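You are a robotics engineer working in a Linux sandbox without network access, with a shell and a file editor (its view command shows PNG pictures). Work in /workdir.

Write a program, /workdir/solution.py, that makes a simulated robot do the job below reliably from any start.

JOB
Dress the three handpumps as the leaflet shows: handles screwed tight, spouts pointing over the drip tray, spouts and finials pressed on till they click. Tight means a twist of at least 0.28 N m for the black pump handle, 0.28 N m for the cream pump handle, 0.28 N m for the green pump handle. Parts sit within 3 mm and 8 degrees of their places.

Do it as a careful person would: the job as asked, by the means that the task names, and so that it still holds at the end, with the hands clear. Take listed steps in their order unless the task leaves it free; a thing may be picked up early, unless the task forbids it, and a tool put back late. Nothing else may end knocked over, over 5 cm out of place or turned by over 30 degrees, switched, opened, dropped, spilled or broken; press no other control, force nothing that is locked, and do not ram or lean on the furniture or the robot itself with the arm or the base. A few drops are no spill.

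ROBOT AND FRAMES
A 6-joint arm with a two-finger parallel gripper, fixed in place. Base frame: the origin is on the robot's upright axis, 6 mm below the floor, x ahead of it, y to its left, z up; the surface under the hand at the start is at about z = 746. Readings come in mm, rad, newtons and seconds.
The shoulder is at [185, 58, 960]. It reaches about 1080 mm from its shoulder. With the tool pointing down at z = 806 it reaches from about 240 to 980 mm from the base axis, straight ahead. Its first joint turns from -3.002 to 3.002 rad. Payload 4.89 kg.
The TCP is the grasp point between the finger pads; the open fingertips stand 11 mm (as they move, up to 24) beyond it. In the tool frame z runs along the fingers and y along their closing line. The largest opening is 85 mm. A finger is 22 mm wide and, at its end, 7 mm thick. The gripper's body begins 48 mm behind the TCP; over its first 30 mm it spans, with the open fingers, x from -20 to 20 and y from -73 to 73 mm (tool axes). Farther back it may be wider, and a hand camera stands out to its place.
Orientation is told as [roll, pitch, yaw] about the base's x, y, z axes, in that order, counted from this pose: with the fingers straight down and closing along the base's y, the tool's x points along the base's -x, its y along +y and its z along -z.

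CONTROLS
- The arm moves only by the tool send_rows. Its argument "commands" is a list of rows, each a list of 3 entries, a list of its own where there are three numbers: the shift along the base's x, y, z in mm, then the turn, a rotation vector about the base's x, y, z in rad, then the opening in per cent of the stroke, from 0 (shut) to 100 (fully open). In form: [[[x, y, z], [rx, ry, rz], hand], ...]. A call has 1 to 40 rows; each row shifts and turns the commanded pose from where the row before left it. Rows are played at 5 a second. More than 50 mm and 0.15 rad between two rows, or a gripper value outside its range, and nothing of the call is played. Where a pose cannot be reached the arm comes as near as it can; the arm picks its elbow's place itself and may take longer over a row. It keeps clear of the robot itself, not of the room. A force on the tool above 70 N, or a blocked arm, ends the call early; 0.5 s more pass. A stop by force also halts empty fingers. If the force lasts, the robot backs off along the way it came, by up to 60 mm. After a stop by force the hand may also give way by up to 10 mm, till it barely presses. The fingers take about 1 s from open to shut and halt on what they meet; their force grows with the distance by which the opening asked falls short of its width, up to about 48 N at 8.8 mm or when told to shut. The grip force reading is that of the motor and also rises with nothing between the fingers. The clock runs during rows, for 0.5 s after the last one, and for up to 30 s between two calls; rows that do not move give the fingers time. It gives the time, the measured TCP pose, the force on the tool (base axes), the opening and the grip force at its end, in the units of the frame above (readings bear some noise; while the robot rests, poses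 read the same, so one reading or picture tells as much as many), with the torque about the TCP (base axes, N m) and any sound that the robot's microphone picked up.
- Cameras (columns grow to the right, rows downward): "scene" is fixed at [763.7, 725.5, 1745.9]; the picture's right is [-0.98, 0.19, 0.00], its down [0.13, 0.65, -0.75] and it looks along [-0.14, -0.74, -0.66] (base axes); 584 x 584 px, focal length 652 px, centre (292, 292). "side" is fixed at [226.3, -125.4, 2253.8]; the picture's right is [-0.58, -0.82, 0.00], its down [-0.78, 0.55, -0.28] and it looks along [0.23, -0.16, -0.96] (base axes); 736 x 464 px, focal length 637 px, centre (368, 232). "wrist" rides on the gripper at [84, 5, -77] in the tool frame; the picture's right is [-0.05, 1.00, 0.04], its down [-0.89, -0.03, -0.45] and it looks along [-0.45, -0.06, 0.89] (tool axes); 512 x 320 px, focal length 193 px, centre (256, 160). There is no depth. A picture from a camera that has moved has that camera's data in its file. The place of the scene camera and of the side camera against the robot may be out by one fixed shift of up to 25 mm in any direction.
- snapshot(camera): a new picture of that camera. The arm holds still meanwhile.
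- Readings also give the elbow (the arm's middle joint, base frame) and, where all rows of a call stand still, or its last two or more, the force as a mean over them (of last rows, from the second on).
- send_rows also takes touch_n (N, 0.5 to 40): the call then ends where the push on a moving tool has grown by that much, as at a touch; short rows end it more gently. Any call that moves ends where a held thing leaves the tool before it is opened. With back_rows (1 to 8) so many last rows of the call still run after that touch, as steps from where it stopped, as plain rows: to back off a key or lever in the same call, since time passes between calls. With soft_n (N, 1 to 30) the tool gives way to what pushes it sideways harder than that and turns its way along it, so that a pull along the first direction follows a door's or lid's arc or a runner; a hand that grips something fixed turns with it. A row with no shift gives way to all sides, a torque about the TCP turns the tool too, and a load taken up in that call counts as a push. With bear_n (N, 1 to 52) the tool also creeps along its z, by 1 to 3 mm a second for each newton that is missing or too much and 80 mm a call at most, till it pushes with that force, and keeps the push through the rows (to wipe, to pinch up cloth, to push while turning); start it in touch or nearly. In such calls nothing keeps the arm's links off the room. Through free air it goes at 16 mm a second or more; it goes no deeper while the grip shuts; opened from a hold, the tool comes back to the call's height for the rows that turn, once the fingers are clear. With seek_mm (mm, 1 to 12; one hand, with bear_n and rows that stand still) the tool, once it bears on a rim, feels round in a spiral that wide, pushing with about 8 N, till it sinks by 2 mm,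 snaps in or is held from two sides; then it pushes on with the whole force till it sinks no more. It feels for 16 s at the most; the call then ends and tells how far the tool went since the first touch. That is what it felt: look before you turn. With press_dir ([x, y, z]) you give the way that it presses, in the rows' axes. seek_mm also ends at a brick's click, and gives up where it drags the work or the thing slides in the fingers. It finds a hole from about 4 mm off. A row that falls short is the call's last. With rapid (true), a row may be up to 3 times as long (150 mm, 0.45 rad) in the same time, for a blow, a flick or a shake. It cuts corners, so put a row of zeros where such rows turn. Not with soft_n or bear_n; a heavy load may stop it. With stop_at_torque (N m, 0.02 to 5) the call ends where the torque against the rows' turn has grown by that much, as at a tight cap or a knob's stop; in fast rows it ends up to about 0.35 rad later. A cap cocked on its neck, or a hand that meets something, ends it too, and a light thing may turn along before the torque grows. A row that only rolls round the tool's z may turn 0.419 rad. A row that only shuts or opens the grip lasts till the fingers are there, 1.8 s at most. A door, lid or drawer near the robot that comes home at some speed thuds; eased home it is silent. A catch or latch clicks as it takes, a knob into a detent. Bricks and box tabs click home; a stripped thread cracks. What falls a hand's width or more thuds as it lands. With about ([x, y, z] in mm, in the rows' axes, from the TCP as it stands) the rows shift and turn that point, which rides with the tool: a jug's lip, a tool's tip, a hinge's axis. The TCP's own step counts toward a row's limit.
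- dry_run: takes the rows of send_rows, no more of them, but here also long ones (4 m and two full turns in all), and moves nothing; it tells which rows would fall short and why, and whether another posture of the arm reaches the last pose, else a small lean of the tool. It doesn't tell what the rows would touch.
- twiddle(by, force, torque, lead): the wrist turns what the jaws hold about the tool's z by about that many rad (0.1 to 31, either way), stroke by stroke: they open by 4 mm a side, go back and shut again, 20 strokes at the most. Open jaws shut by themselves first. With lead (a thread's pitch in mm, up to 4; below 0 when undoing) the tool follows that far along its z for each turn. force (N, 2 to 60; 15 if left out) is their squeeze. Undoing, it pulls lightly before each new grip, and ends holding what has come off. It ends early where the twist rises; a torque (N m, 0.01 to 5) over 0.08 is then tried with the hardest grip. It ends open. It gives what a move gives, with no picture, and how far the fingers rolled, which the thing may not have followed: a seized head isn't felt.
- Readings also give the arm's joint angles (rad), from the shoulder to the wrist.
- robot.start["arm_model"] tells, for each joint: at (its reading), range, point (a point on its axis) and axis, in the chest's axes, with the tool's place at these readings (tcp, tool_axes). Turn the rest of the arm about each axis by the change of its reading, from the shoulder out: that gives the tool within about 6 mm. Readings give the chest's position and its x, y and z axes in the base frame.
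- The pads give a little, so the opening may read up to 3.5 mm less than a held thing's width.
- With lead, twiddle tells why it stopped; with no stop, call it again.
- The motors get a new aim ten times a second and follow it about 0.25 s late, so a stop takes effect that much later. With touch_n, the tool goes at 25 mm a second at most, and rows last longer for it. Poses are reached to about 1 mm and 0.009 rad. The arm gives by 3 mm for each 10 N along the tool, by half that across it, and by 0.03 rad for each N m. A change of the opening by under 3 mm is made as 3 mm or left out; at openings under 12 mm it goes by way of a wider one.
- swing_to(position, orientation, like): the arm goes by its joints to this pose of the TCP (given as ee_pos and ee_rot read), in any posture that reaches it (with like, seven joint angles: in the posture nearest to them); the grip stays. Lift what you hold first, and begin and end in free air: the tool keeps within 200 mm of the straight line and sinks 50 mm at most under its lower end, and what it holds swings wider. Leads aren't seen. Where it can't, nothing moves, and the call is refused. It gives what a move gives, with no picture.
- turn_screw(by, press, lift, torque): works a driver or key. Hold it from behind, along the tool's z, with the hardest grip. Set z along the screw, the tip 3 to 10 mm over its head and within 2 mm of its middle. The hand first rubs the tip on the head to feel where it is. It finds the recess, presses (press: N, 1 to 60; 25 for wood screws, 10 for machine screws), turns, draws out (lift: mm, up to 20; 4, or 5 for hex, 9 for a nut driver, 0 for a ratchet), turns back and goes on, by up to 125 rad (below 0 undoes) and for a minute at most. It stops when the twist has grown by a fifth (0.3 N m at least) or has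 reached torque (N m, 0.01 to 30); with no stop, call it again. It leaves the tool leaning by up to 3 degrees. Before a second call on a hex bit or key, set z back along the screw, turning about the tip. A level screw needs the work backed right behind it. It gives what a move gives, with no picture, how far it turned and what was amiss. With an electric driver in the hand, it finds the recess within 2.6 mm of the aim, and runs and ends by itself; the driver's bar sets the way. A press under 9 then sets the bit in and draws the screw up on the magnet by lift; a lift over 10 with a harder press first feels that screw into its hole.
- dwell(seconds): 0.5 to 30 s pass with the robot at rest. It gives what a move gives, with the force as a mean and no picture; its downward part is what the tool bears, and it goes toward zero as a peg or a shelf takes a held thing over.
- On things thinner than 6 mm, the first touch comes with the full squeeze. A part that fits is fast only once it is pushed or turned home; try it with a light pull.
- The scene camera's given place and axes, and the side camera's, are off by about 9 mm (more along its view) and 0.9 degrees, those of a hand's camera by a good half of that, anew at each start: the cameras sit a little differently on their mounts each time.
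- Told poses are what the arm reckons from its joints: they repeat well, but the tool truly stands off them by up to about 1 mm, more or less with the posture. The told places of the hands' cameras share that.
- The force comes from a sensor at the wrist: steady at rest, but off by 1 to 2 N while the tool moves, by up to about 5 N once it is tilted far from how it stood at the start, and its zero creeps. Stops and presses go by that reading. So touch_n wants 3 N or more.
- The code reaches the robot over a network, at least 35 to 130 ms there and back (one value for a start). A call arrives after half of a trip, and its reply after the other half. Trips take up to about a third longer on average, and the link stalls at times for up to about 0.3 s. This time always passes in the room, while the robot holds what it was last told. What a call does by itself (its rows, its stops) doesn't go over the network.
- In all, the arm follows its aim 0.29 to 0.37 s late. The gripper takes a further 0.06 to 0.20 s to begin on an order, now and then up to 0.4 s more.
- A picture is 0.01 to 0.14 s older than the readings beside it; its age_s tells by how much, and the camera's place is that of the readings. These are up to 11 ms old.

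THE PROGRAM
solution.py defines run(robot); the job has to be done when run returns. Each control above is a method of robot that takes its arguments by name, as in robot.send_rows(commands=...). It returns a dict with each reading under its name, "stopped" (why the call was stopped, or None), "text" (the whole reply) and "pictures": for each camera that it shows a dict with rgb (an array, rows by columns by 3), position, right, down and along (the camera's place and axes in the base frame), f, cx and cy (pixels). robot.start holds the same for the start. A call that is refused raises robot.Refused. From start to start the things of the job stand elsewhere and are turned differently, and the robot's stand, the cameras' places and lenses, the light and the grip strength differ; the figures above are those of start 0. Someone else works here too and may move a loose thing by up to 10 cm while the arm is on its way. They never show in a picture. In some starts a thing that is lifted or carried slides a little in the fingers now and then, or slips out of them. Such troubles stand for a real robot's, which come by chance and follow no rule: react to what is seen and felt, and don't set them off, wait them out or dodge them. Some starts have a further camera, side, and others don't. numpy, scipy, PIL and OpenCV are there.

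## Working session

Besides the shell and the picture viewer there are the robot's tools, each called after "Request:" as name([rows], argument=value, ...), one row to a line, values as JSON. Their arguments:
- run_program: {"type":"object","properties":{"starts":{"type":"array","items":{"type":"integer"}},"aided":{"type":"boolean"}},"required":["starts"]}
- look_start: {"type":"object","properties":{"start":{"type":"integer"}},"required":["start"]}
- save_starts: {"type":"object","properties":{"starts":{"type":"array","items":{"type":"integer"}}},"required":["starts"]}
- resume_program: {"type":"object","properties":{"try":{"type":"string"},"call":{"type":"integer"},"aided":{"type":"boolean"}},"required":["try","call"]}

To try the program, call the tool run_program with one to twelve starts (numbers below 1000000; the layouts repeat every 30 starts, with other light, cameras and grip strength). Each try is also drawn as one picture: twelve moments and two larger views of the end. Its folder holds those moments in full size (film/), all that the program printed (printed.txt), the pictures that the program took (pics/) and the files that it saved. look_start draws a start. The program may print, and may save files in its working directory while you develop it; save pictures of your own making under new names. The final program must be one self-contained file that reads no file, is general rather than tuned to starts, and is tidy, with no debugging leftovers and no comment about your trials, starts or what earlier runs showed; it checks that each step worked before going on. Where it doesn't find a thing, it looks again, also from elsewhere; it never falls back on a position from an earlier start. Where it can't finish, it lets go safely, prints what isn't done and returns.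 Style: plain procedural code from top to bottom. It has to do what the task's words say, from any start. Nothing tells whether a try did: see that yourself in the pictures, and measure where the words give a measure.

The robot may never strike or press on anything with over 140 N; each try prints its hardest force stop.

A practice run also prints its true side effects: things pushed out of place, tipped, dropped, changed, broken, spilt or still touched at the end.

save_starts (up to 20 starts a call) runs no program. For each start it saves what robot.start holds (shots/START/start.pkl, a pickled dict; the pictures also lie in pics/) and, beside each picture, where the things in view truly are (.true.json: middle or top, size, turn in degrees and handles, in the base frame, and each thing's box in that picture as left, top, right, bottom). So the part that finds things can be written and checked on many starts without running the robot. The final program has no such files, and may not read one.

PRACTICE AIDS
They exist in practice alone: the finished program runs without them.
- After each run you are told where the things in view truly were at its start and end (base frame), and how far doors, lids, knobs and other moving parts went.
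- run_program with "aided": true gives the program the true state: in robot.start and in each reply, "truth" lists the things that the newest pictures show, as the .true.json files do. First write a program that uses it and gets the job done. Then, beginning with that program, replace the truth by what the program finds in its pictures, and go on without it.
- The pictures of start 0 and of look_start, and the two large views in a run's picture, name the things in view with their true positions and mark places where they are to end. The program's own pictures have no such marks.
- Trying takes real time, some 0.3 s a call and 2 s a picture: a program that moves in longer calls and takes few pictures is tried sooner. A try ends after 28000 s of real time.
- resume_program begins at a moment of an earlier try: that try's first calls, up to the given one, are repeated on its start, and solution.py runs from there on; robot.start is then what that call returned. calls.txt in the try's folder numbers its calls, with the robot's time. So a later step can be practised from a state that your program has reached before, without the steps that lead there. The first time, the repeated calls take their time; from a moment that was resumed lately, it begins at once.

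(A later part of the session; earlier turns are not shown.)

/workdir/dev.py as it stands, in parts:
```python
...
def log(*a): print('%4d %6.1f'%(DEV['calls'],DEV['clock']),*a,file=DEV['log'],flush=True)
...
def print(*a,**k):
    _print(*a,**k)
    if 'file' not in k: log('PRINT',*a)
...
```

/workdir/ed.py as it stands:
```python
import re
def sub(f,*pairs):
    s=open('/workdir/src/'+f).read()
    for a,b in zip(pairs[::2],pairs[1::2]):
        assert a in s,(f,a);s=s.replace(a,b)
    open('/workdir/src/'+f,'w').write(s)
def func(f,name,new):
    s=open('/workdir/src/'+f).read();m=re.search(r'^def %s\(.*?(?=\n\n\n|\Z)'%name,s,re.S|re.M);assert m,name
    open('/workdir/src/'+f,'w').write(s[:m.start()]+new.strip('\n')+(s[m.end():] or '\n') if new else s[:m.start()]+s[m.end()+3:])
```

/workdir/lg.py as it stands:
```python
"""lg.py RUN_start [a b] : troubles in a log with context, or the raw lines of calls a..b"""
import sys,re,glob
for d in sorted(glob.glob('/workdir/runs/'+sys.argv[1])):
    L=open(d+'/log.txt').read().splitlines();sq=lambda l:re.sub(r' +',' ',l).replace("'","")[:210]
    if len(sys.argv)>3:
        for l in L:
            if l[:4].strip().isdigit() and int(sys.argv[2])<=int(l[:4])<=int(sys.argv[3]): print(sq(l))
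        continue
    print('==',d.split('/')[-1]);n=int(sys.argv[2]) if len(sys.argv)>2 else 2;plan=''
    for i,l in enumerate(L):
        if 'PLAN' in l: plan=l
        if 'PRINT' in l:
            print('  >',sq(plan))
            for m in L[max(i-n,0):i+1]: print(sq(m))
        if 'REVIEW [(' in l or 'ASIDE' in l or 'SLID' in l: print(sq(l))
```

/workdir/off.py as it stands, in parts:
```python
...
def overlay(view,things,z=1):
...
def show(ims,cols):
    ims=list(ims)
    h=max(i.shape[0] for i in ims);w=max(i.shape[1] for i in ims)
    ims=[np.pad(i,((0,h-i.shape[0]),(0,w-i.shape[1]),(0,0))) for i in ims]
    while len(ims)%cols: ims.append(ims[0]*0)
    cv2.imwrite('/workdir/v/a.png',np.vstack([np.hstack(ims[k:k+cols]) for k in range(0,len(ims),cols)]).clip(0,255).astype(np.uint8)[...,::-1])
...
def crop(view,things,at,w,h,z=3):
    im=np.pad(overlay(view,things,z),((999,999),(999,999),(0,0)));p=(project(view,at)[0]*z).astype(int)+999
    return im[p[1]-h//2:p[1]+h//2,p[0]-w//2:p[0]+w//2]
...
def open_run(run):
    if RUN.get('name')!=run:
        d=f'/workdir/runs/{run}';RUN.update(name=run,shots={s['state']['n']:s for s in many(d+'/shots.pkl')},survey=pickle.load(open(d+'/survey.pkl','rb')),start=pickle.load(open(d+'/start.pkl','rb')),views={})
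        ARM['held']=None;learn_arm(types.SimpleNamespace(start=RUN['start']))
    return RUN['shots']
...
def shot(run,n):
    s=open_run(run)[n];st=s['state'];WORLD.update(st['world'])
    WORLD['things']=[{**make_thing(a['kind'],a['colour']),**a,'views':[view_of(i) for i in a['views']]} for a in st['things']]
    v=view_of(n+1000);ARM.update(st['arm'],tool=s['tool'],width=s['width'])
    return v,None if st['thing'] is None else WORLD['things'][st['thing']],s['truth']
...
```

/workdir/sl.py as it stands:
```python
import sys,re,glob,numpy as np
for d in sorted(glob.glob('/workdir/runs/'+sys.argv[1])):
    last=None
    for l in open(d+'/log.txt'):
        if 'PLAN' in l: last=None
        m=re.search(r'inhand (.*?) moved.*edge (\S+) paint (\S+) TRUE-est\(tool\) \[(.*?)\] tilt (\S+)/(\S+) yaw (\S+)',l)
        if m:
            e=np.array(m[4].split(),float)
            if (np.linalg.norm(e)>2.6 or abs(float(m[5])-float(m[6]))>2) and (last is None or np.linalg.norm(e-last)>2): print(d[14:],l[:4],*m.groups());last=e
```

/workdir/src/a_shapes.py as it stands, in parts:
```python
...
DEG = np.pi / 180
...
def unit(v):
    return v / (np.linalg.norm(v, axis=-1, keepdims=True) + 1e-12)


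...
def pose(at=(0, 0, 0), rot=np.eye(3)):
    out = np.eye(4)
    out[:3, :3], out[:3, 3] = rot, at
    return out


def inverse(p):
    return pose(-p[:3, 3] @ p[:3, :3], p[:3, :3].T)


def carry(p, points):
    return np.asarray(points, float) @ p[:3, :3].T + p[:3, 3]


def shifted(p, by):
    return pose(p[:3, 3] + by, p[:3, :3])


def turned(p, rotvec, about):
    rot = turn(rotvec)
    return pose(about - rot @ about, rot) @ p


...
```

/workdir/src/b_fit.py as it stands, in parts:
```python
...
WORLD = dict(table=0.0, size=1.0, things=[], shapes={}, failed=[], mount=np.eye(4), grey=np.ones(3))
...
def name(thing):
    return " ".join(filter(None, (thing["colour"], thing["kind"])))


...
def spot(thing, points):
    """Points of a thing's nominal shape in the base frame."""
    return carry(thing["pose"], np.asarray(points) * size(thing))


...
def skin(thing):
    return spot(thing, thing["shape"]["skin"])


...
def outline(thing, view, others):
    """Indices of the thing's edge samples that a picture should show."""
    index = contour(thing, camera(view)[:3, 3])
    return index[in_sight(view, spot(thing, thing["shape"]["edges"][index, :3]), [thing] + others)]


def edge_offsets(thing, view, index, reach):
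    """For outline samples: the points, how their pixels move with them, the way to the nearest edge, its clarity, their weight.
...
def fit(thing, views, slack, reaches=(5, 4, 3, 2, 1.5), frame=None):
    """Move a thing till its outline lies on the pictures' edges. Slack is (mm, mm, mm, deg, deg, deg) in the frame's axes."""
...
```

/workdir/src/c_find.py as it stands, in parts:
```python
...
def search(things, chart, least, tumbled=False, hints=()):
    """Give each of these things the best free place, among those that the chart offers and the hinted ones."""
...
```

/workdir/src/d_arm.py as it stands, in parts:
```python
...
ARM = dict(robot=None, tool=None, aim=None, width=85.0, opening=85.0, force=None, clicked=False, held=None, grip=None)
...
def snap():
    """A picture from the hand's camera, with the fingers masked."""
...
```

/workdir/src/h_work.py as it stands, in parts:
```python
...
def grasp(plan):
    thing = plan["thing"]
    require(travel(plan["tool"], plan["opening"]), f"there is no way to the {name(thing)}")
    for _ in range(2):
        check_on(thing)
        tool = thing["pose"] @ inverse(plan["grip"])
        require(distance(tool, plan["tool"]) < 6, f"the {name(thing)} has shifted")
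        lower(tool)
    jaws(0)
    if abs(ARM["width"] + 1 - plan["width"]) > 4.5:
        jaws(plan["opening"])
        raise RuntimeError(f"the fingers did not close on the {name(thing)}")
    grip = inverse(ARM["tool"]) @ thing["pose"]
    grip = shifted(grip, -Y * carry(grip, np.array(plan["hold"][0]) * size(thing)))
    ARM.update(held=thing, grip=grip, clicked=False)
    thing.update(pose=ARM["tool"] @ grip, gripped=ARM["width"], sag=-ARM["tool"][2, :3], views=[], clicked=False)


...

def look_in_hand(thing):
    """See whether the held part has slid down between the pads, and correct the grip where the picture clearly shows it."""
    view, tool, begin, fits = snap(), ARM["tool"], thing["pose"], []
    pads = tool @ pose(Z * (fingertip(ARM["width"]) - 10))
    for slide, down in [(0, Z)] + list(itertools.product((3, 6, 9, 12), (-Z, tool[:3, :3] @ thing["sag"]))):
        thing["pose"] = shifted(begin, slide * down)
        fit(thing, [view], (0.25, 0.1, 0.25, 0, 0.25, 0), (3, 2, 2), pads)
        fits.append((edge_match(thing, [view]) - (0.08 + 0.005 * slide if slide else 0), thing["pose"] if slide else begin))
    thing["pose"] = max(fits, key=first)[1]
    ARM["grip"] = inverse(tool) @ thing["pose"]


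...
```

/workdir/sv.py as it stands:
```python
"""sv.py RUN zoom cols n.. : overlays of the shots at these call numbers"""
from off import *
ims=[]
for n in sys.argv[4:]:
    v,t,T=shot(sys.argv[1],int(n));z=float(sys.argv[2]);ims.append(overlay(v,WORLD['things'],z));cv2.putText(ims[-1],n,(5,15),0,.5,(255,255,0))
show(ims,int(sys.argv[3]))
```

Request:
run_program(starts=[0,9,12,25], aided=true)

```text
start 0: the program ran to its end; ended at 579 s after 239 calls; force stops 0; side effects: none; picture: runs/020_start0/film.png
truly, at the start (base frame, mm): drip tray middle [467.0, -302.0, 756.0], turned 40.0 degrees; drip grid middle [458.0, -592.0, 760.0], turned -41.0 degrees; pillar collar middle [632.0, -89.0, 753.0], turned -122.0 degrees; red pump clip middle [231.0, -382.0, 781.0], turned 67.0 degrees; handle ferrule middle [662.0, 51.0, 759.0], turned 115.0 degrees; pillar collar middle [522.0, -86.0, 753.0], turned -132.0 degrees; blue pump clip middle [184.0, -548.0, 781.0], turned -93.0 degrees; handle ferrule middle [830.0, -344.0, 759.0], turned -92.0 degrees; pillar collar middle [1009.0, -313.0, 753.0], turned -149.0 degrees; yellow pump clip middle [338.0, -672.0, 781.0], turned 63.0 degrees; handle ferrule middle [756.0, -273.0, 759.0], turned -44.0 degrees; black pump handle middle [670.0, -136.0, 761.0], turned 157.0 degrees; brass finial middle [315.0, -320.0, 760.0], turned -7.0 degrees; swan neck spout middle [165.0, -645.0, 840.0], turned -127.0 degrees; cream pump handle middle [670.0, 21.0, 761.0], turned -79.0 degrees; brass finial middle [805.0, -232.0, 760.0], turned 100.0 degrees
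truly, at the end (base frame, mm): drip tray middle [625.0, -447.0, 762.0], turned -130.0 degrees; drip grid middle [626.0, -448.0, 770.0], turned 50.0 degrees; pillar collar middle [632.0, -89.0, 753.0], turned -122.0 degrees; red pump clip middle [231.0, -382.0, 781.0], turned 67.0 degrees; handle ferrule middle [662.0, 51.0, 759.0], turned 115.0 degrees; pillar collar middle [522.0, -86.0, 753.0], turned -132.0 degrees; blue pump clip middle [184.0, -548.0, 781.0], turned -93.0 degrees; handle ferrule middle [830.0, -344.0, 759.0], turned -92.0 degrees; pillar collar middle [1009.0, -313.0, 753.0], turned -149.0 degrees; yellow pump clip middle [338.0, -672.0, 781.0], turned 63.0 degrees; handle ferrule middle [756.0, -273.0, 759.0], turned -44.0 degrees; black pump handle middle [670.0, -136.0, 761.0], turned 157.0 degrees; brass finial middle [315.0, -320.0, 760.0], turned -7.0 degrees; swan neck spout middle [666.0, -347.0, 856.0], turned -131.0 degrees; cream pump handle middle [670.0, 21.0, 761.0], turned -79.0 degrees; brass finial middle [805.0, -232.0, 760.0], turned 100.0 degrees
Trouble with the spout: the spout slipped out of the fingers.
Trouble with the spout: the arm did not get through (stopped in row 3: the held thing left the tool; the commanded pose is now the measured one).
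Trouble with the spout: no such part lies where the hand can take it.
Trouble with the spout: no such part lies where the hand can take it.
Trouble with the spout: no such part lies where the hand can take it.
Trouble with the spout: no such part lies where the hand can take it.
Trouble with the spout: no such part lies where the hand can take it.
Trouble with the spout: no such part lies where the hand can take it.
Trouble with the spout: no such part lies where the hand can take it.
Trouble with the spout: no such part lies where the hand can take it.
Not done: spout
plinth [ 536.7 -373.3  746.5] yaw -130.1 s 0.953 real 616

start 9: the program ran to its end; ended at 1522 s after 681 calls; force stops 0; side effects: none; picture: runs/020_start9/film.png
truly, at the start (base frame, mm): drip tray middle [474.0, -242.0, 751.0], turned -149.0 degrees; drip grid middle [450.0, -479.0, 755.0], turned -34.0 degrees; pillar collar middle [620.0, -16.0, 748.0], turned 59.0 degrees; red pump clip middle [676.0, -669.0, 776.0], turned -73.0 degrees; handle ferrule middle [758.0, 86.0, 754.0], turned -136.0 degrees; pillar collar middle [752.0, -8.0, 748.0], turned 98.0 degrees; blue pump clip middle [457.0, -565.0, 776.0], turned -113.0 degrees; handle ferrule middle [971.0, -113.0, 754.0], turned -79.0 degrees; pillar collar middle [911.0, -291.0, 748.0], turned -1.0 degrees; yellow pump clip middle [239.0, -672.0, 776.0], turned 44.0 degrees; handle ferrule middle [991.0, -179.0, 754.0], turned -8.0 degrees; black pump handle middle [616.0, -100.0, 756.0], turned 64.0 degrees; brass finial middle [1069.0, -189.0, 754.0], turned -34.0 degrees; swan neck spout middle [264.0, -556.0, 838.0], turned -134.0 degrees; cream pump handle middle [868.0, -257.0, 764.0], turned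 119.0 degrees; brass finial middle [925.0, -169.0, 754.0], turned -152.0 degrees
truly, at the end (base frame, mm): drip tray middle [729.0, -376.0, 757.0], turned -130.0 degrees; drip grid middle [729.0, -377.0, 765.0], turned 50.0 degrees; pillar collar middle [636.0, -300.0, 777.0], turned 80.0 degrees; red pump clip middle [696.0, -209.0, 851.0], turned -129.0 degrees; handle ferrule middle [705.0, -216.0, 844.0], turned -160.0 degrees; pillar collar middle [706.0, -217.0, 777.0], turned -137.0 degrees; blue pump clip middle [627.0, -293.0, 851.0], turned -129.0 degrees; handle ferrule middle [636.0, -301.0, 844.0], turned 93.0 degrees; pillar collar middle [566.0, -385.0, 777.0], turned 79.0 degrees; yellow pump clip middle [557.0, -377.0, 851.0], turned -130.0 degrees; handle ferrule middle [567.0, -385.0, 844.0], turned 134.0 degrees; black pump handle middle [705.0, -216.0, 939.0], turned -95.0 degrees; brass finial middle [705.0, -216.0, 1026.0], turned 121.0 degrees; swan neck spout middle [770.0, -270.0, 855.0], turned -129.0 degrees; cream pump handle middle [636.0, -300.0, 939.0], turned -96.0 degrees; brass finial middle [566.0, -384.0, 1026.0], turned 4.0 degrees
solution.py:501: RuntimeWarning: invalid value encountered in divide
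  merit = (sums[0] / len(edges) * sums[1] / len(index)).reshape(rows, columns)
plinth [ 635.9 -300.5  739.9] yaw -129.6 s 0.994 real 1548

start 12: the program ran to its end; ended at 822 s after 314 calls; force stops 0; side effects: none; picture: runs/020_start12/film.png
truly, at the start (base frame, mm): drip tray middle [461.0, -258.0, 757.0], turned -132.0 degrees; drip grid middle [294.0, -492.0, 761.0], turned -17.0 degrees; pillar collar middle [652.0, -17.0, 754.0], turned -130.0 degrees; red pump clip middle [492.0, -562.0, 784.0], turned -83.0 degrees; handle ferrule middle [624.0, -127.0, 760.0], turned 55.0 degrees; pillar collar middle [529.0, 3.0, 754.0], turned 35.0 degrees; blue pump clip middle [222.0, -780.0, 784.0], turned 119.0 degrees; handle ferrule middle [505.0, -119.0, 760.0], turned -113.0 degrees; pillar collar middle [749.0, -186.0, 754.0], turned -105.0 degrees; yellow pump clip middle [367.0, -220.0, 784.0], turned 146.0 degrees; handle ferrule middle [801.0, -263.0, 760.0], turned 5.0 degrees; black pump handle middle [851.0, 86.0, 763.0], turned -117.0 degrees; brass finial middle [902.0, -219.0, 761.0], turned 33.0 degrees; swan neck spout middle [230.0, -572.0, 847.0], turned -136.0 degrees; cream pump handle middle [766.0, 171.0, 763.0], turned 63.0 degrees; brass finial middle [585.0, -50.0, 761.0], turned 2.0 degrees
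truly, at the end (base frame, mm): drip tray middle [650.0, -404.0, 763.0], turned -129.0 degrees; drip grid middle [650.0, -404.0, 772.0], turned -129.0 degrees; pillar collar middle [652.0, -17.0, 754.0], turned -130.0 degrees; red pump clip middle [492.0, -562.0, 784.0], turned -83.0 degrees; handle ferrule middle [720.0, -85.0, 760.0], turned -22.0 degrees; pillar collar middle [529.0, 3.0, 754.0], turned 35.0 degrees; blue pump clip middle [222.0, -780.0, 784.0], turned 119.0 degrees; handle ferrule middle [505.0, -119.0, 760.0], turned -113.0 degrees; pillar collar middle [749.0, -186.0, 754.0], turned -105.0 degrees; yellow pump clip middle [367.0, -220.0, 784.0], turned 146.0 degrees; handle ferrule middle [801.0, -263.0, 760.0], turned 5.0 degrees; black pump handle middle [851.0, 86.0, 763.0], turned -117.0 degrees; brass finial middle [902.0, -219.0, 761.0], turned 33.0 degrees; swan neck spout middle [622.0, -380.0, 865.0], turned -127.0 degrees; cream pump handle middle [766.0, 171.0, 763.0], turned 63.0 degrees; brass finial middle [585.0, -50.0, 761.0], turned 2.0 degrees
Trouble with the tray: the ferrule slipped out of the fingers.
solution.py:501: RuntimeWarning: invalid value encountered in divide
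  merit = (sums[0] / len(edges) * sums[1] / len(index)).reshape(rows, columns)
Trouble with the spout: the hand does not get at the spout's nut.
Trouble with the spout: the spout is not where it was put.
Trouble with the spout: the hand does not get at the spout's nut.
Trouble with the spout: the fingers did not close on the spout.
Trouble with the spout: no such part lies where the hand can take it.
Trouble with the spout: no such part lies where the hand can take it.
Trouble with the spout: no such part lies where the hand can take it.
Trouble with the spout: no such part lies where the hand can take it.
Trouble with the spout: no such part lies where the hand can take it.
Trouble with the spout: the arm did not get through (fell short).
Trouble with the spout: no such part lies where the hand can take it.
Not done: spout
plinth [ 553.4 -326.7  746.7] yaw -129.0 s 1.022 real 875

start 25: the program ran to its end; ended at 1594 s after 643 calls; force stops 0; side effects: none; picture: runs/020_start25/film.png
truly, at the start (base frame, mm): drip tray middle [361.0, -677.0, 752.0], turned -42.0 degrees; drip grid middle [463.0, -396.0, 756.0], turned -129.0 degrees; pillar collar middle [629.0, -253.0, 749.0], turned -137.0 degrees; red pump clip middle [439.0, -872.0, 778.0], turned 72.0 degrees; handle ferrule middle [557.0, -123.0, 755.0], turned 57.0 degrees; pillar collar middle [406.0, -310.0, 749.0], turned -54.0 degrees; blue pump clip middle [349.0, -397.0, 778.0], turned 30.0 degrees; handle ferrule middle [754.0, -394.0, 755.0], turned -43.0 degrees; pillar collar middle [885.0, -352.0, 749.0], turned 13.0 degrees; yellow pump clip middle [188.0, -847.0, 778.0], turned 24.0 degrees; handle ferrule middle [669.0, -63.0, 755.0], turned -78.0 degrees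; black pump handle middle [649.0, -217.0, 758.0], turned -125.0 degrees; brass finial middle [814.0, -28.0, 756.0], turned 56.0 degrees; swan neck spout middle [175.0, -656.0, 839.0], turned -135.0 degrees; cream pump handle middle [869.0, -475.0, 758.0], turned -140.0 degrees; brass finial middle [814.0, -312.0, 756.0], turned -65.0 degrees
truly, at the end (base frame, mm): drip tray middle [627.0, -564.0, 758.0], turned -135.0 degrees; drip grid middle [626.0, -564.0, 766.0], turned -135.0 degrees; pillar collar middle [542.0, -481.0, 779.0], turned 88.0 degrees; red pump clip middle [611.0, -396.0, 851.0], turned -135.0 degrees; handle ferrule middle [541.0, -480.0, 844.0], turned -68.0 degrees; pillar collar middle [619.0, -405.0, 779.0], turned -70.0 degrees; blue pump clip middle [534.0, -472.0, 851.0], turned -136.0 degrees; handle ferrule middle [466.0, -555.0, 844.0], turned 68.0 degrees; pillar collar middle [466.0, -557.0, 779.0], turned 28.0 degrees; yellow pump clip middle [458.0, -548.0, 851.0], turned -135.0 degrees; handle ferrule middle [618.0, -404.0, 844.0], turned 112.0 degrees; black pump handle middle [619.0, -404.0, 939.0], turned -11.0 degrees; brass finial middle [619.0, -404.0, 1024.0], turned -157.0 degrees; swan neck spout middle [677.0, -463.0, 855.0], turned -135.0 degrees; cream pump handle middle [542.0, -480.0, 939.0], turned -153.0 degrees; brass finial middle [466.0, -556.0, 1024.0], turned 85.0 degrees
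solution.py:501: RuntimeWarning: invalid value encountered in divide
  merit = (sums[0] / len(edges) * sums[1] / len(index)).reshape(rows, columns)
plinth [ 541.  -479.1  741.1] yaw -135.2 s 0.982 real 1630
```

```bash
cd /workdir; ls -la runs/020_start9 | awk '{print $5,$9}' | tr '\n' ';'; echo; python3 lg.py '020_start0' 3 | head -16 | cut -c1-190;  python3 lg.py '020_start12' 1 | head -34 | cut -c1-190; python3 sl.py '020*'; grep -h SLID runs/020_start{9,25}/log.txt
```

```text
 ;4096 .;4096 ..;14900 calls.txt;11001 end.pkl;177914 fills.pkl;4096 film;1252106 film.png;92939 log.txt;12288 pics;207 printed.txt;13662324 shots.pkl;80165 solution.py;2544329 start.pkl;8899043 survey.pkl;
== 020_start0
  >  110 250.5 PLAN spout seat c7 24/25 hold (0, 0, 38) open 28/26 r 706 cpu 4
 117 272.3 . (2, array([0., 0., 0.])) p [221.0, -686.6, 823.5] F [0.3, 1.2, -0.4] T [-0.09, -0.02, -0.07] w 9.5 
 118 273.4 . (2, array([-1.3, 0.6, -0.1])) {touch_n: 8} p [220.1, -686.2, 823.8] F [0.4, 0.9, 0.1] T [-0.04, 0.12, -0.07] w 9.5 
 119 275.4 . (6, array([ 0., 0., 21.])) p [220.3, -686.3, 845.7] F [-0.9, 0.7, 0.2] T [-0.12, -0.06, -0.08] w 0.0 stopped in row 6: the held thing left the tool; the commanded pose is now t 
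 119 275.4 PRINT Trouble with the spout: the spout slipped out of the fingers.
  >  110 250.5 PLAN spout seat c7 24/25 hold (0, 0, 38) open 28/26 r 706 cpu 4
 119 275.4 . (6, array([ 0., 0., 21.])) p [220.3, -686.3, 845.7] F [-0.9, 0.7, 0.2] T [-0.12, -0.06, -0.08] w 0.0 stopped in row 6: the held thing left the tool; the commanded pose is now t 
 119 275.4 PRINT Trouble with the spout: the spout slipped out of the fingers.
 120 276.3 . (6, array([ 0. , 0. , 148.5])) p [220.1, -685.7, 895.9] F [-0.1, 0.4, -0.7] T [-0.09, -0.06, -0.07] w 0.0 stopped in row 3: the held thing left the tool; the commanded pose is n
 120 276.3 PRINT Trouble with the spout: the arm did not get through (stopped in row 3: the held thing left the tool; the commanded pose is now the measured one).
 127 292.9 REVIEW [(spout, None, 0.57)]
 151 340.8 REVIEW [(spout, [679.0, -632.0, 759.0], 0.57)]
  >  189 424.0 PLAN False
 189 424.0 . (6, array([ 0., 0., 40.])) p [575.0, -404.7, 878.0] F [-0.2, 0.1, -0.1] T [-0.02, -0.02, -0.05] w 27.2 
 189 424.0 FILL spout (110, 55, 30.5)
== 020_start12
 36 106.3 PLAN ferrule ASIDE c0 0/0 hold (0, 0, 14) open 44/42 r 578 cpu 39
  >  36 106.3 PLAN ferrule ASIDE c0 0/0 hold (0, 0, 14) open 44/42 r 578 cpu 39
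 46 154.5 . (8, array([ 0., 0., 30.])) p [624.4, -127.6, 809.3] F [0.1, -0.1, -0.3] T [0.02, 0.0, -0.02] w 0.0 stopped in row 8: the held thing left the tool; the commanded pose is now t 
 46 154.5 PRINT Trouble with the tray: the ferrule slipped out of the fingers.
 53 169.8 REVIEW [(ferrule, [626.0, -126.0, 761.0], 0.64)]
 53 169.8 PLAN ferrule ASIDE c0 0/0 hold (0, 0, 14) open 44/42 r 580 cpu 36
 76 247.0 PLAN green handle ASIDE c31 0/1 hold (0, 0, 168) open 27/25 r 607 cpu 13
 88 288.2 SLID green handle [-0.1 0.1 12.2] 
  >  142 396.0 PLAN spout seat c10 0/1 hold (0, 0, 135) open 28/26 r 774 cpu 8
 164 439.9 stayed spout moved(tool) [0. 0. 0.] [0. 0. 0.] edge 0.57 paint 0.62 
 164 439.9 PRINT Trouble with the spout: the hand does not get at the spouts nut.
  >  185 489.8 PLAN spout seat c10 0/1 hold (0, 0, 135) open 28/26 r 670 cpu 6
 209 535.0 stayed spout moved(tool) [0. 0. 0.] [0. 0. 0.] edge 0.20 paint 0.55 
 209 535.0 PRINT Trouble with the spout: the spout is not where it was put.
 216 550.2 REVIEW [(spout, [654.0, -565.0, 755.0], 0.59)]
  >  216 550.2 PLAN spout seat c11 12-/10- hold (0, 0, 135) open 28/26 r 572 cpu 4
 237 592.7 stayed spout moved(tool) [0. 0. 0.] [0. 0. 0.] edge 0.58 paint 0.59 TRUE-est(tool) [-2. 1.4 -0.6] tilt 3/0 yaw 1
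 237 592.7 PRINT Trouble with the spout: the hand does not get at the spouts nut.
 258 642.8 PLAN spout ASIDE c20 15/15 hold (0, 0, 38) open 28/26 r 845 cpu 7
  >  258 642.8 PLAN spout ASIDE c20 15/15 hold (0, 0, 38) open 28/26 r 845 cpu 7
 267 665.8 . (2, array([0., 0., 0.])) p [638.5, -613.8, 787.1] F [0.1, 0.4, -0.6] T [-0.08, -0.04, -0.04] w 28.1 
 267 665.8 PRINT Trouble with the spout: the fingers did not close on the spout.
 274 683.6 REVIEW [(spout, [657.0, -566.0, 756.0], 0.71)]
  >  274 683.6 PLAN False
 274 683.6 PLAN False
 274 683.6 PRINT Trouble with the spout: no such part lies where the hand can take it.
  >  280 706.8 PLAN False
 280 706.8 PLAN False
 280 706.8 PRINT Trouble with the spout: no such part lies where the hand can take it.
  >  286 726.4 PLAN False
 286 726.4 PLAN False
 286 726.4 PRINT Trouble with the spout: no such part lies where the hand can take it.
  >  292 746.3 PLAN False
020_start25   50 cream handle 0.64 0.67  2.5 -0.5  0.8 87 87 0
020_start25  388 black handle 0.68 0.85 -1.   0.2  2.4 0 0 0
020_start25  442 cream handle 0.73 0.69 -0.1 -0.3  2.8 1 0 0
020_start9  169 spout 0.63 0.76  1.   1.2 -3.  1 0 0
```

```bash
cd /workdir && export OMP_NUM_THREADS=1 OPENBLAS_NUM_THREADS=1; cat > t7.py <<'E'
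from off import *
ims=[]
for run,a,b in (('020_start0',121,128),('020_start12',84,100),('020_start12',208,217),('020_start12',268,275)):
    ns=[n for n in open_run(run) if a<=n<=b][:4];print(ns)
    for n in ns:
        v,t,T=shot(run,n);ims.append(overlay(v,WORLD['things'],1)[:,30:-30].copy());cv2.putText(ims[-1],str(n),(5,15),0,.5,(255,255,0))
    ims+=[ims[0]*0]*(4-len(ns))
show(ims,4)
E
python3 t7.py
```

```text
[123, 125, 127]
[88, 90, 95, 98]
[209, 212, 214, 216]
[270, 272, 274]
```

View /workdir/v/a.png

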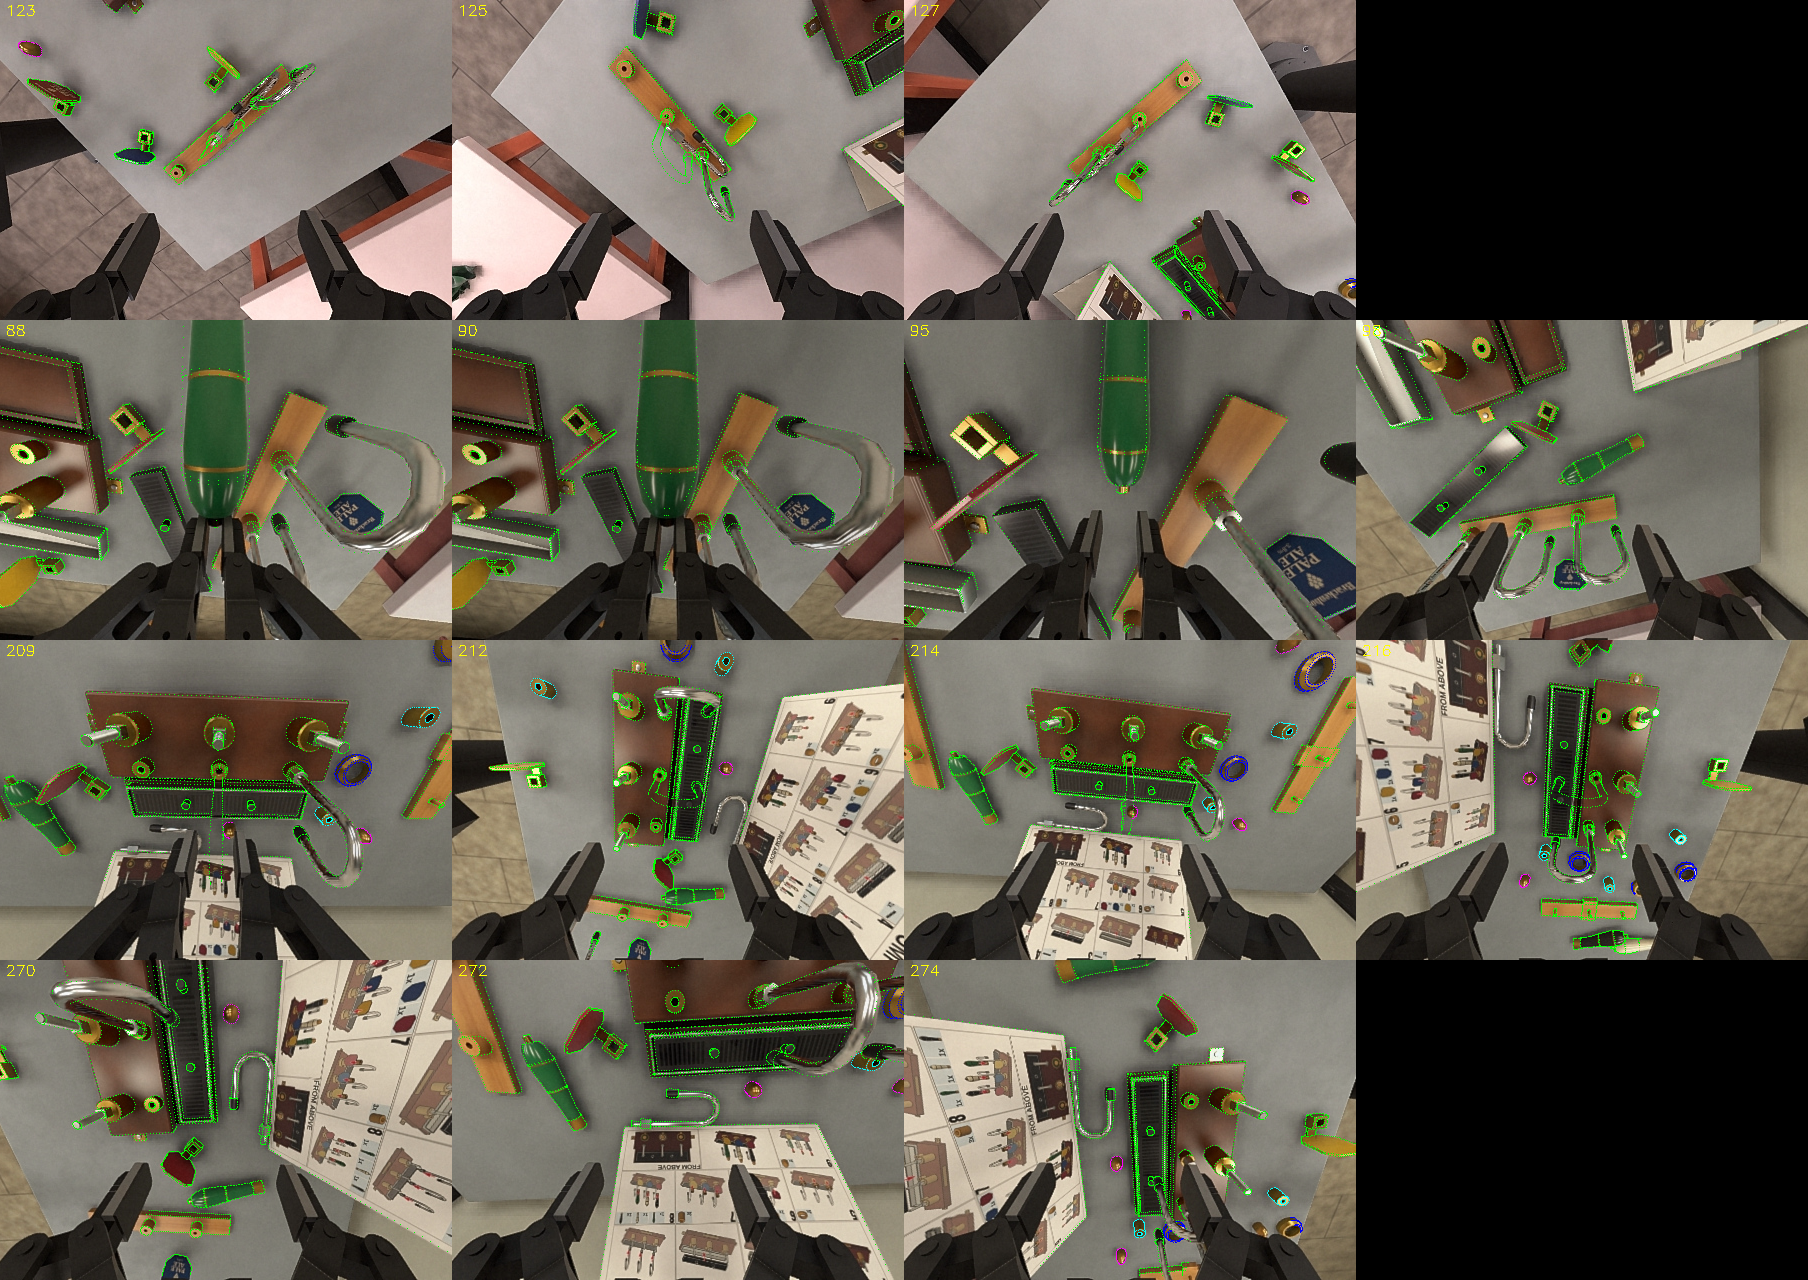

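```bash
cd /workdir && python3 lg.py 020_start12 192 209 | cut -c1-175; python3 lg.py 020_start12 171 185 | grep -v ' \. ' | cut -c1-175;  python3 lg.py 020_start12 260 267 | cut -c1-175; export OMP_NUM_THREADS=1; python3 - <<'E'
from off import *
ims=[]
for n in [n for n in open_run('020_start12') if 188<n<209]:
    v,t,T=shot('020_start12',n);ims.append(overlay(v,[t],1.5)[:,200:-200].copy());cv2.putText(ims[-1],str(n),(5,15),0,.5,(255,255,0))
ims=ims[-5:]
for n in (123,125,127):
    v,t,T=shot('020_start0',n);ims.append(crop(v,[],spot(WORLD['things'][2],(80,0,40)),368,480,3))
show(ims,4)
E
```

```text
 192 509.4 . (2, array([ 0.4, -0. , 0.3])) {touch_n: 6} p [286.9, -631.2, 908.1] F [-0.2, 0.3, 0.2] T [-0.03, -0.03, -0.01] w 28.1 
 193 510.6 . (2, array([-0.7, -0.2, -0.3])) {touch_n: 6} p [285.5, -631.3, 908.3] F [-0.4, -0.8, -0.2] T [0.14, -0.05, 0.0] w 28.1 
 194 511.7 . (2, array([ 0.7, -0.1, -0.5])) {touch_n: 6} p [286.5, -630.8, 907.2] F [0.2, -0.1, -0.4] T [0.05, 0.03, -0.01] w 28.1 
 195 513.5 . (2, array([0., 0., 0.])) p [286.4, -630.9, 907.2] F [-0.3, 0.0, -0.5] T [0.04, 0.0, -0.01] w 10.1 
 196 514.6 . (2, array([-1.7, 0.8, 0. ])) {touch_n: 8} p [285.1, -630.4, 907.2] F [0.2, 1.0, -0.2] T [0.1, -0.07, -0.01] w 10.1 
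 197 516.6 . (6, array([ 0., 0., 21.])) p [284.8, -630.3, 928.1] F [0.3, -0.9, -1.3] T [0.17, 0.07, -0.02] w 10.1 
 198 517.9 . (3, array([0., 0., 9.])) p [284.7, -630.2, 937.0] F [-0.1, -0.6, -1.8] T [0.11, 0.0, -0.02] w 10.1 
 199 517.9 stayed spout rack moved(tool) [0. 0. 0.] [0. 0. 0.] edge 0.74 paint 0.64 
 200 519.8 . (5, array([ 0. , 0. , 117.8])) p [284.8, -630.1, 1055.2] F [0.0, 0.6, -1.3] T [-0.03, 0.02, -0.01] w 10.1 
 201 524.7 . (21, array([312.3, 268.6, -73.4])) p [596.8, -361.7, 981.7] F [0.0, -0.1, -0.8] T [0.04, 0.01, -0.02] w 10.1 
 202 524.7 inhand spout moved(tool) [0. 0. 0.] [0. 0. 0.] edge 0.45 paint 0.88 
 203 527.2 . (8, array([ 0. , 0. , -33.9])) {touch_n: 5} p [596.9, -361.7, 947.8] F [0.4, -0.2, -1.4] T [0.06, 0.09, -0.01] w 10.1 
 204 527.2 inhand spout moved(tool) [0. 0. 0.] [0. 0. 0.] edge 0.44 paint 0.70 
 205 528.4 . (2, array([-0.1, -0.2, 0.4])) {touch_n: 5} p [596.8, -361.6, 948.3] F [-0.1, 0.0, -1.6] T [0.05, 0.01, -0.02] w 10.1 
 206 531.5 . (15, array([ 0., 0., -34.])) {touch_n: 4} p [596.3, -361.9, 925.1] F [-0.3, 0.0, 0.3] T [0.12, 0.02, 0.0] w 10.1 stopped in row 13: the force on the tool changed 
 206 531.5 INSERTED spout [-0.6 0.3 1.8] [ 0.1 0. -0.1]
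 207 533.0 . (2, array([0., 0., 0.])) p [596.8, -362.0, 925.2] F [-1.0, 0.1, 0.0] T [0.0, -0.14, -0.01] w 26.5 
 208 535.0 . (6, array([ 0., 0., 40.])) p [596.8, -362.0, 965.0] F [-0.3, 0.9, -0.2] T [-0.12, -0.04, -0.03] w 26.5 
 209 535.0 stayed spout moved(tool) [0. 0. 0.] [0. 0. 0.] edge 0.20 paint 0.55 
 209 535.0 PRINT Trouble with the spout: the spout is not where it was put.
 171 457.9 REVIEW []
 173 467.0 check spout moved(tool) [0.5 0.1 0.2] [0. 0.2 0.4] edge 0.61 paint 0.76 
 176 475.4 check spout moved(tool) [ 0. -0. -0.] [ 0.1 -0.1 0.2] edge 0.67 paint 0.79 
 185 489.8 FILL spout (0, 55, 30.5)
 185 489.8 PLAN spout seat c10 0/1 hold (0, 0, 135) open 28/26 r 670 cpu 6
 260 655.4 . (18, array([ 44.9, -256.3, -133.6])) p [638.4, -615.2, 864.2] F [0.4, 0.3, 0.0] T [-0.07, 0.04, -0.04] w 28.1 
 261 655.4 check spout moved(tool) [-0.5 0.3 -1.8] [-0.7 1.3 0.1] edge 0.56 paint 0.88 
 262 659.9 . (18, array([ 0. , 1.2, -81.5])) {touch_n: 6} p [638.5, -613.7, 782.5] F [0.4, 0.0, 0.6] T [0.04, 0.05, -0.02] w 28.1 
 263 661.0 . (2, array([ 0.2, -0.7, 0.9])) {touch_n: 6} p [638.3, -614.9, 783.7] F [0.0, 0.2, -0.7] T [-0.05, -0.04, -0.02] w 28.1 
 264 661.0 check spout moved(tool) [-0.1 0.2 0.2] [ 0.1 -0.2 0.1] edge 0.55 paint 0.80 
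 265 662.3 . (2, array([ 0.1, 0.7, -0.7])) {touch_n: 6} p [638.3, -613.7, 782.6] F [0.0, 0.3, -0.4] T [-0.07, -0.02, -0.04] w 28.1 
 266 664.1 . (2, array([0., 0., 0.])) p [638.7, -613.7, 788.0] F [0.5, 0.4, 2.0] T [-0.07, -0.04, -0.02] w 0.0 stopped in row 1: the held thing left the tool; the commanded po
 267 665.8 . (2, array([0., 0., 0.])) p [638.5, -613.8, 787.1] F [0.1, 0.4, -0.6] T [-0.08, -0.04, -0.04] w 28.1 
 267 665.8 PRINT Trouble with the spout: the fingers did not close on the spout.
```

View /workdir/v/a.png

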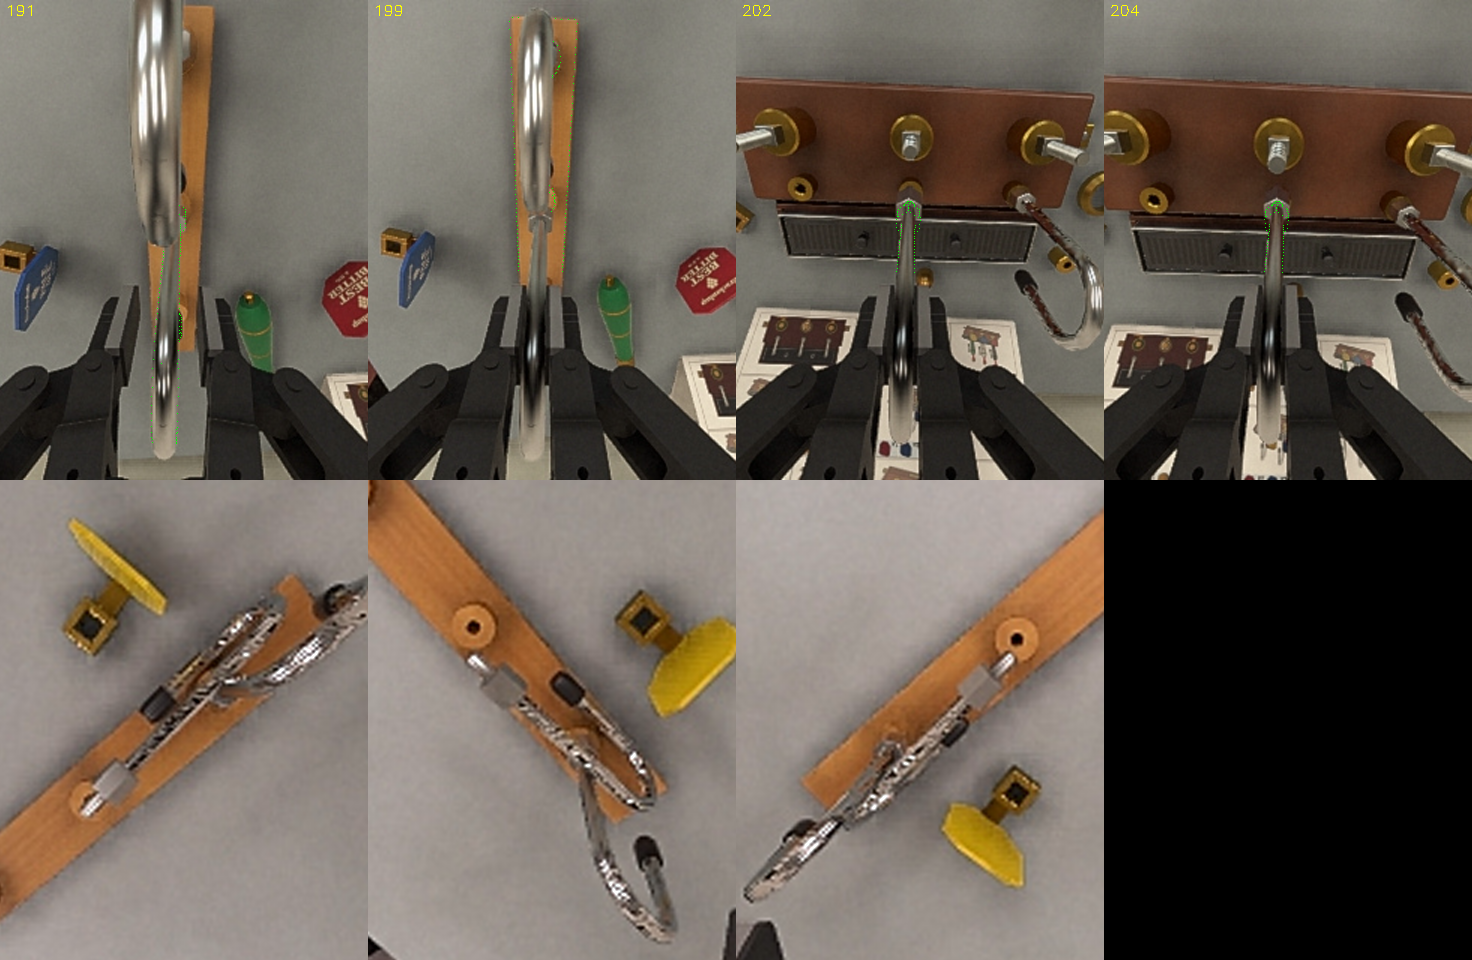

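```bash
cd /workdir
python3 - <<'E'
from ed import *
func('h_work.py','look_in_hand','''
def slide_match(thing, view, index):
    """How much of the outline lies on edges, counting those parts that tell of a slide between the pads."""
    _, slope, offset, clarity, length = edge_offsets(thing, view, index, 2)
    weight = length * np.sqrt(1.001 - (unit(slope) @ ARM["tool"][:3, 1]) ** 2)
    return (weight * clarity * np.exp(-offset ** 2)).sum() / (weight.sum() + 5)


def look_in_hand(thing):
    """See whether the held part has sunk or turned between the pads, and correct the grip where the picture clearly shows it."""
    view, tool, begin, fits = snap(), ARM["tool"], thing["pose"], [(0.0, thing["pose"])]
    pads = pose(spot(thing, thing["pinched"]), tool[:3, :3])
    step = 3.5 / np.linalg.norm(carry(inverse(pads), skin(thing))[:, ::2], axis=1).max()
    turns = step * np.arange(-int(15 * DEG / step), int(15 * DEG / step) + 1)
    downs = [-Z] + [tool[:3, :3] @ thing["sag"]] * int(tool[2, :3] @ thing["sag"] > -0.9)
    for angle, slide in itertools.product(turns, [0 * Z] + [down * far for down in downs for far in (3, 6, 9)]):
        thing["pose"] = shifted(turned(begin, tool[:3, 1] * angle, pads[:3, 3]), slide)
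        fit(thing, [view], (SLACK, 0.1, SLACK, 0, 4 * SLACK * step / 0.2, 0), (3, 2, 2), pads)
        index, moved = outline(thing, view, []), np.hypot(np.linalg.norm(slide), angle / DEG)
        if len(index) > 4:
            fits.append((slide_match(thing, view, index) - (0.08 + 0.005 * moved if moved else 0), thing["pose"] if moved else begin))
    thing["pose"] = max(fits, key=first)[1]
    ARM["grip"] = inverse(tool) @ thing["pose"]
'''.replace('4 * SLACK * step / 0.2','5 * step').replace('SLACK','0.25'))
sub('h_work.py','sag=-ARM["tool"][2, :3],','pinched=plan["hold"][0], sag=-ARM["tool"][2, :3],')
E
cat > t8.py <<'E'
"""slide check on recorded in-hand shots with simulated slides: prints foot error (horizontal, vertical) before>after"""
from off import *
import off,re,collections
rng=np.random.default_rng(1);R=collections.defaultdict(list)
for run in sys.argv[1:]:
    S=open_run(run);holds=[(int(l[:4]),eval(re.search(r'hold (\(.*?\))',l)[1])) for l in open(f'runs/{run}/log.txt') if 'PLAN' in l and 'hold' in l]
    for n in [n for n in S if S[n]['state']['tag']=='inhand']:
        v,t,T=shot(run,n);off.snap=lambda:v;t['pinched']=[h for c,h in holds if c<n][-1];true=t['pose'];tool=ARM['tool'];out=[]
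        for k in range(3):
            d=rng.uniform(3,8)*(k==1)+rng.uniform(0,5)*(k==2);a=rng.uniform(3,9)*rng.choice([-1,1])*DEG*(k==2)
            t['pose']=turned(shifted(true,-d*(tool[:3,:3]@t['sag'])),tool[:3,1]*a,spot(dict(t,pose=true),t['pinched']))
            def err(): e=spot(t,t['shape']['corners'][t['shape']['corners'][:,2]<1])-spot(dict(t,pose=true),t['shape']['corners'][t['shape']['corners'][:,2]<1]);return np.linalg.norm(e.mean(0)[:2]),np.abs(e[:,2]).max()
            e0=err();look_in_hand(t);out.append(e0+err())
        off.snap=snap;R[t['kind']+(str(t['pinched'][2]) if t['kind']=='spout' else '')].append(out)
        if max(out[0])>2: print('false?',run,n,name(t),np.round(out[0][2:],1))
for k,r in R.items():
    r=np.array(r);print(k,len(r),'| shift: h>3:',(r[:,1,2]>3).sum(),'v>3:',(r[:,1,3]>3).sum(),'| turn: h>3:',(r[:,2,0]>3).sum(),'->',(r[:,2,2]>3).sum(),'v>3:',(r[:,2,1]>3).sum(),'->',(r[:,2,3]>3).sum(),'max',r[:,1:,2:].max((0,1)).round(1))
E
export OMP_NUM_THREADS=1 OPENBLAS_NUM_THREADS=1; time (python3 t8.py 020_start9 020_start0 > /tmp/a.txt 2>&1 &  python3 t8.py 020_start25 020_start12 > /tmp/b.txt 2>&1; wait); cat /tmp/a.txt /tmp/b.txt
```

```text
finial 9 | shift: h>3: 0 v>3: 6 | turn: h>3: 0 -> 0 v>3: 6 -> 1 max [1.5 4.5]
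handle 7 | shift: h>3: 1 v>3: 0 | turn: h>3: 6 -> 1 v>3: 2 -> 0 max [3.9 1.4]
tray 4 | shift: h>3: 0 v>3: 1 | turn: h>3: 0 -> 0 v>3: 4 -> 0 max [0.6 4.7]
grid 4 | shift: h>3: 0 v>3: 0 | turn: h>3: 0 -> 0 v>3: 4 -> 2 max [2.9 6.2]
spout38 6 | shift: h>3: 3 v>3: 0 | turn: h>3: 4 -> 5 v>3: 3 -> 0 max [8.6 2.9]
spout135 4 | shift: h>3: 3 v>3: 3 | turn: h>3: 4 -> 1 v>3: 3 -> 1 max [3.8 7.3]
collar 6 | shift: h>3: 0 v>3: 0 | turn: h>3: 0 -> 0 v>3: 5 -> 1 max [0.7 4.2]
clip 6 | shift: h>3: 0 v>3: 0 | turn: h>3: 5 -> 0 v>3: 4 -> 0 max [1.  1.5]
ferrule 6 | shift: h>3: 0 v>3: 0 | turn: h>3: 0 -> 0 v>3: 2 -> 1 max [1.6 3.1]
false? 020_start12 88 green handle [ 4.2 31.3]
false? 020_start12 202 spout [13.9  5.6]
false? 020_start12 204 spout [17.1  1.8]
handle 10 | shift: h>3: 3 v>3: 2 | turn: h>3: 6 -> 4 v>3: 6 -> 3 max [ 8.7 33. ]
tray 4 | shift: h>3: 0 v>3: 2 | turn: h>3: 0 -> 0 v>3: 4 -> 0 max [0.4 4.8]
grid 4 | shift: h>3: 0 v>3: 1 | turn: h>3: 0 -> 0 v>3: 4 -> 2 max [2.6 6.9]
spout38 6 | shift: h>3: 3 v>3: 3 | turn: h>3: 4 -> 4 v>3: 4 -> 2 max [5.2 6.2]
collar 6 | shift: h>3: 0 v>3: 2 | turn: h>3: 0 -> 0 v>3: 5 -> 3 max [0.6 5.6]
clip 6 | shift: h>3: 0 v>3: 1 | turn: h>3: 6 -> 0 v>3: 4 -> 2 max [2.8 3.6]
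ferrule 7 | shift: h>3: 0 v>3: 0 | turn: h>3: 0 -> 0 v>3: 4 -> 1 max [1.3 4.2]
finial 6 | shift: h>3: 0 v>3: 1 | turn: h>3: 0 -> 0 v>3: 5 -> 2 max [1.4 3.5]
spout135 6 | shift: h>3: 3 v>3: 4 | turn: h>3: 6 -> 2 v>3: 2 -> 1 max [20.7  9.6]
real	0m29.023s
user	0m53.968s
sys	0m0.668s
```

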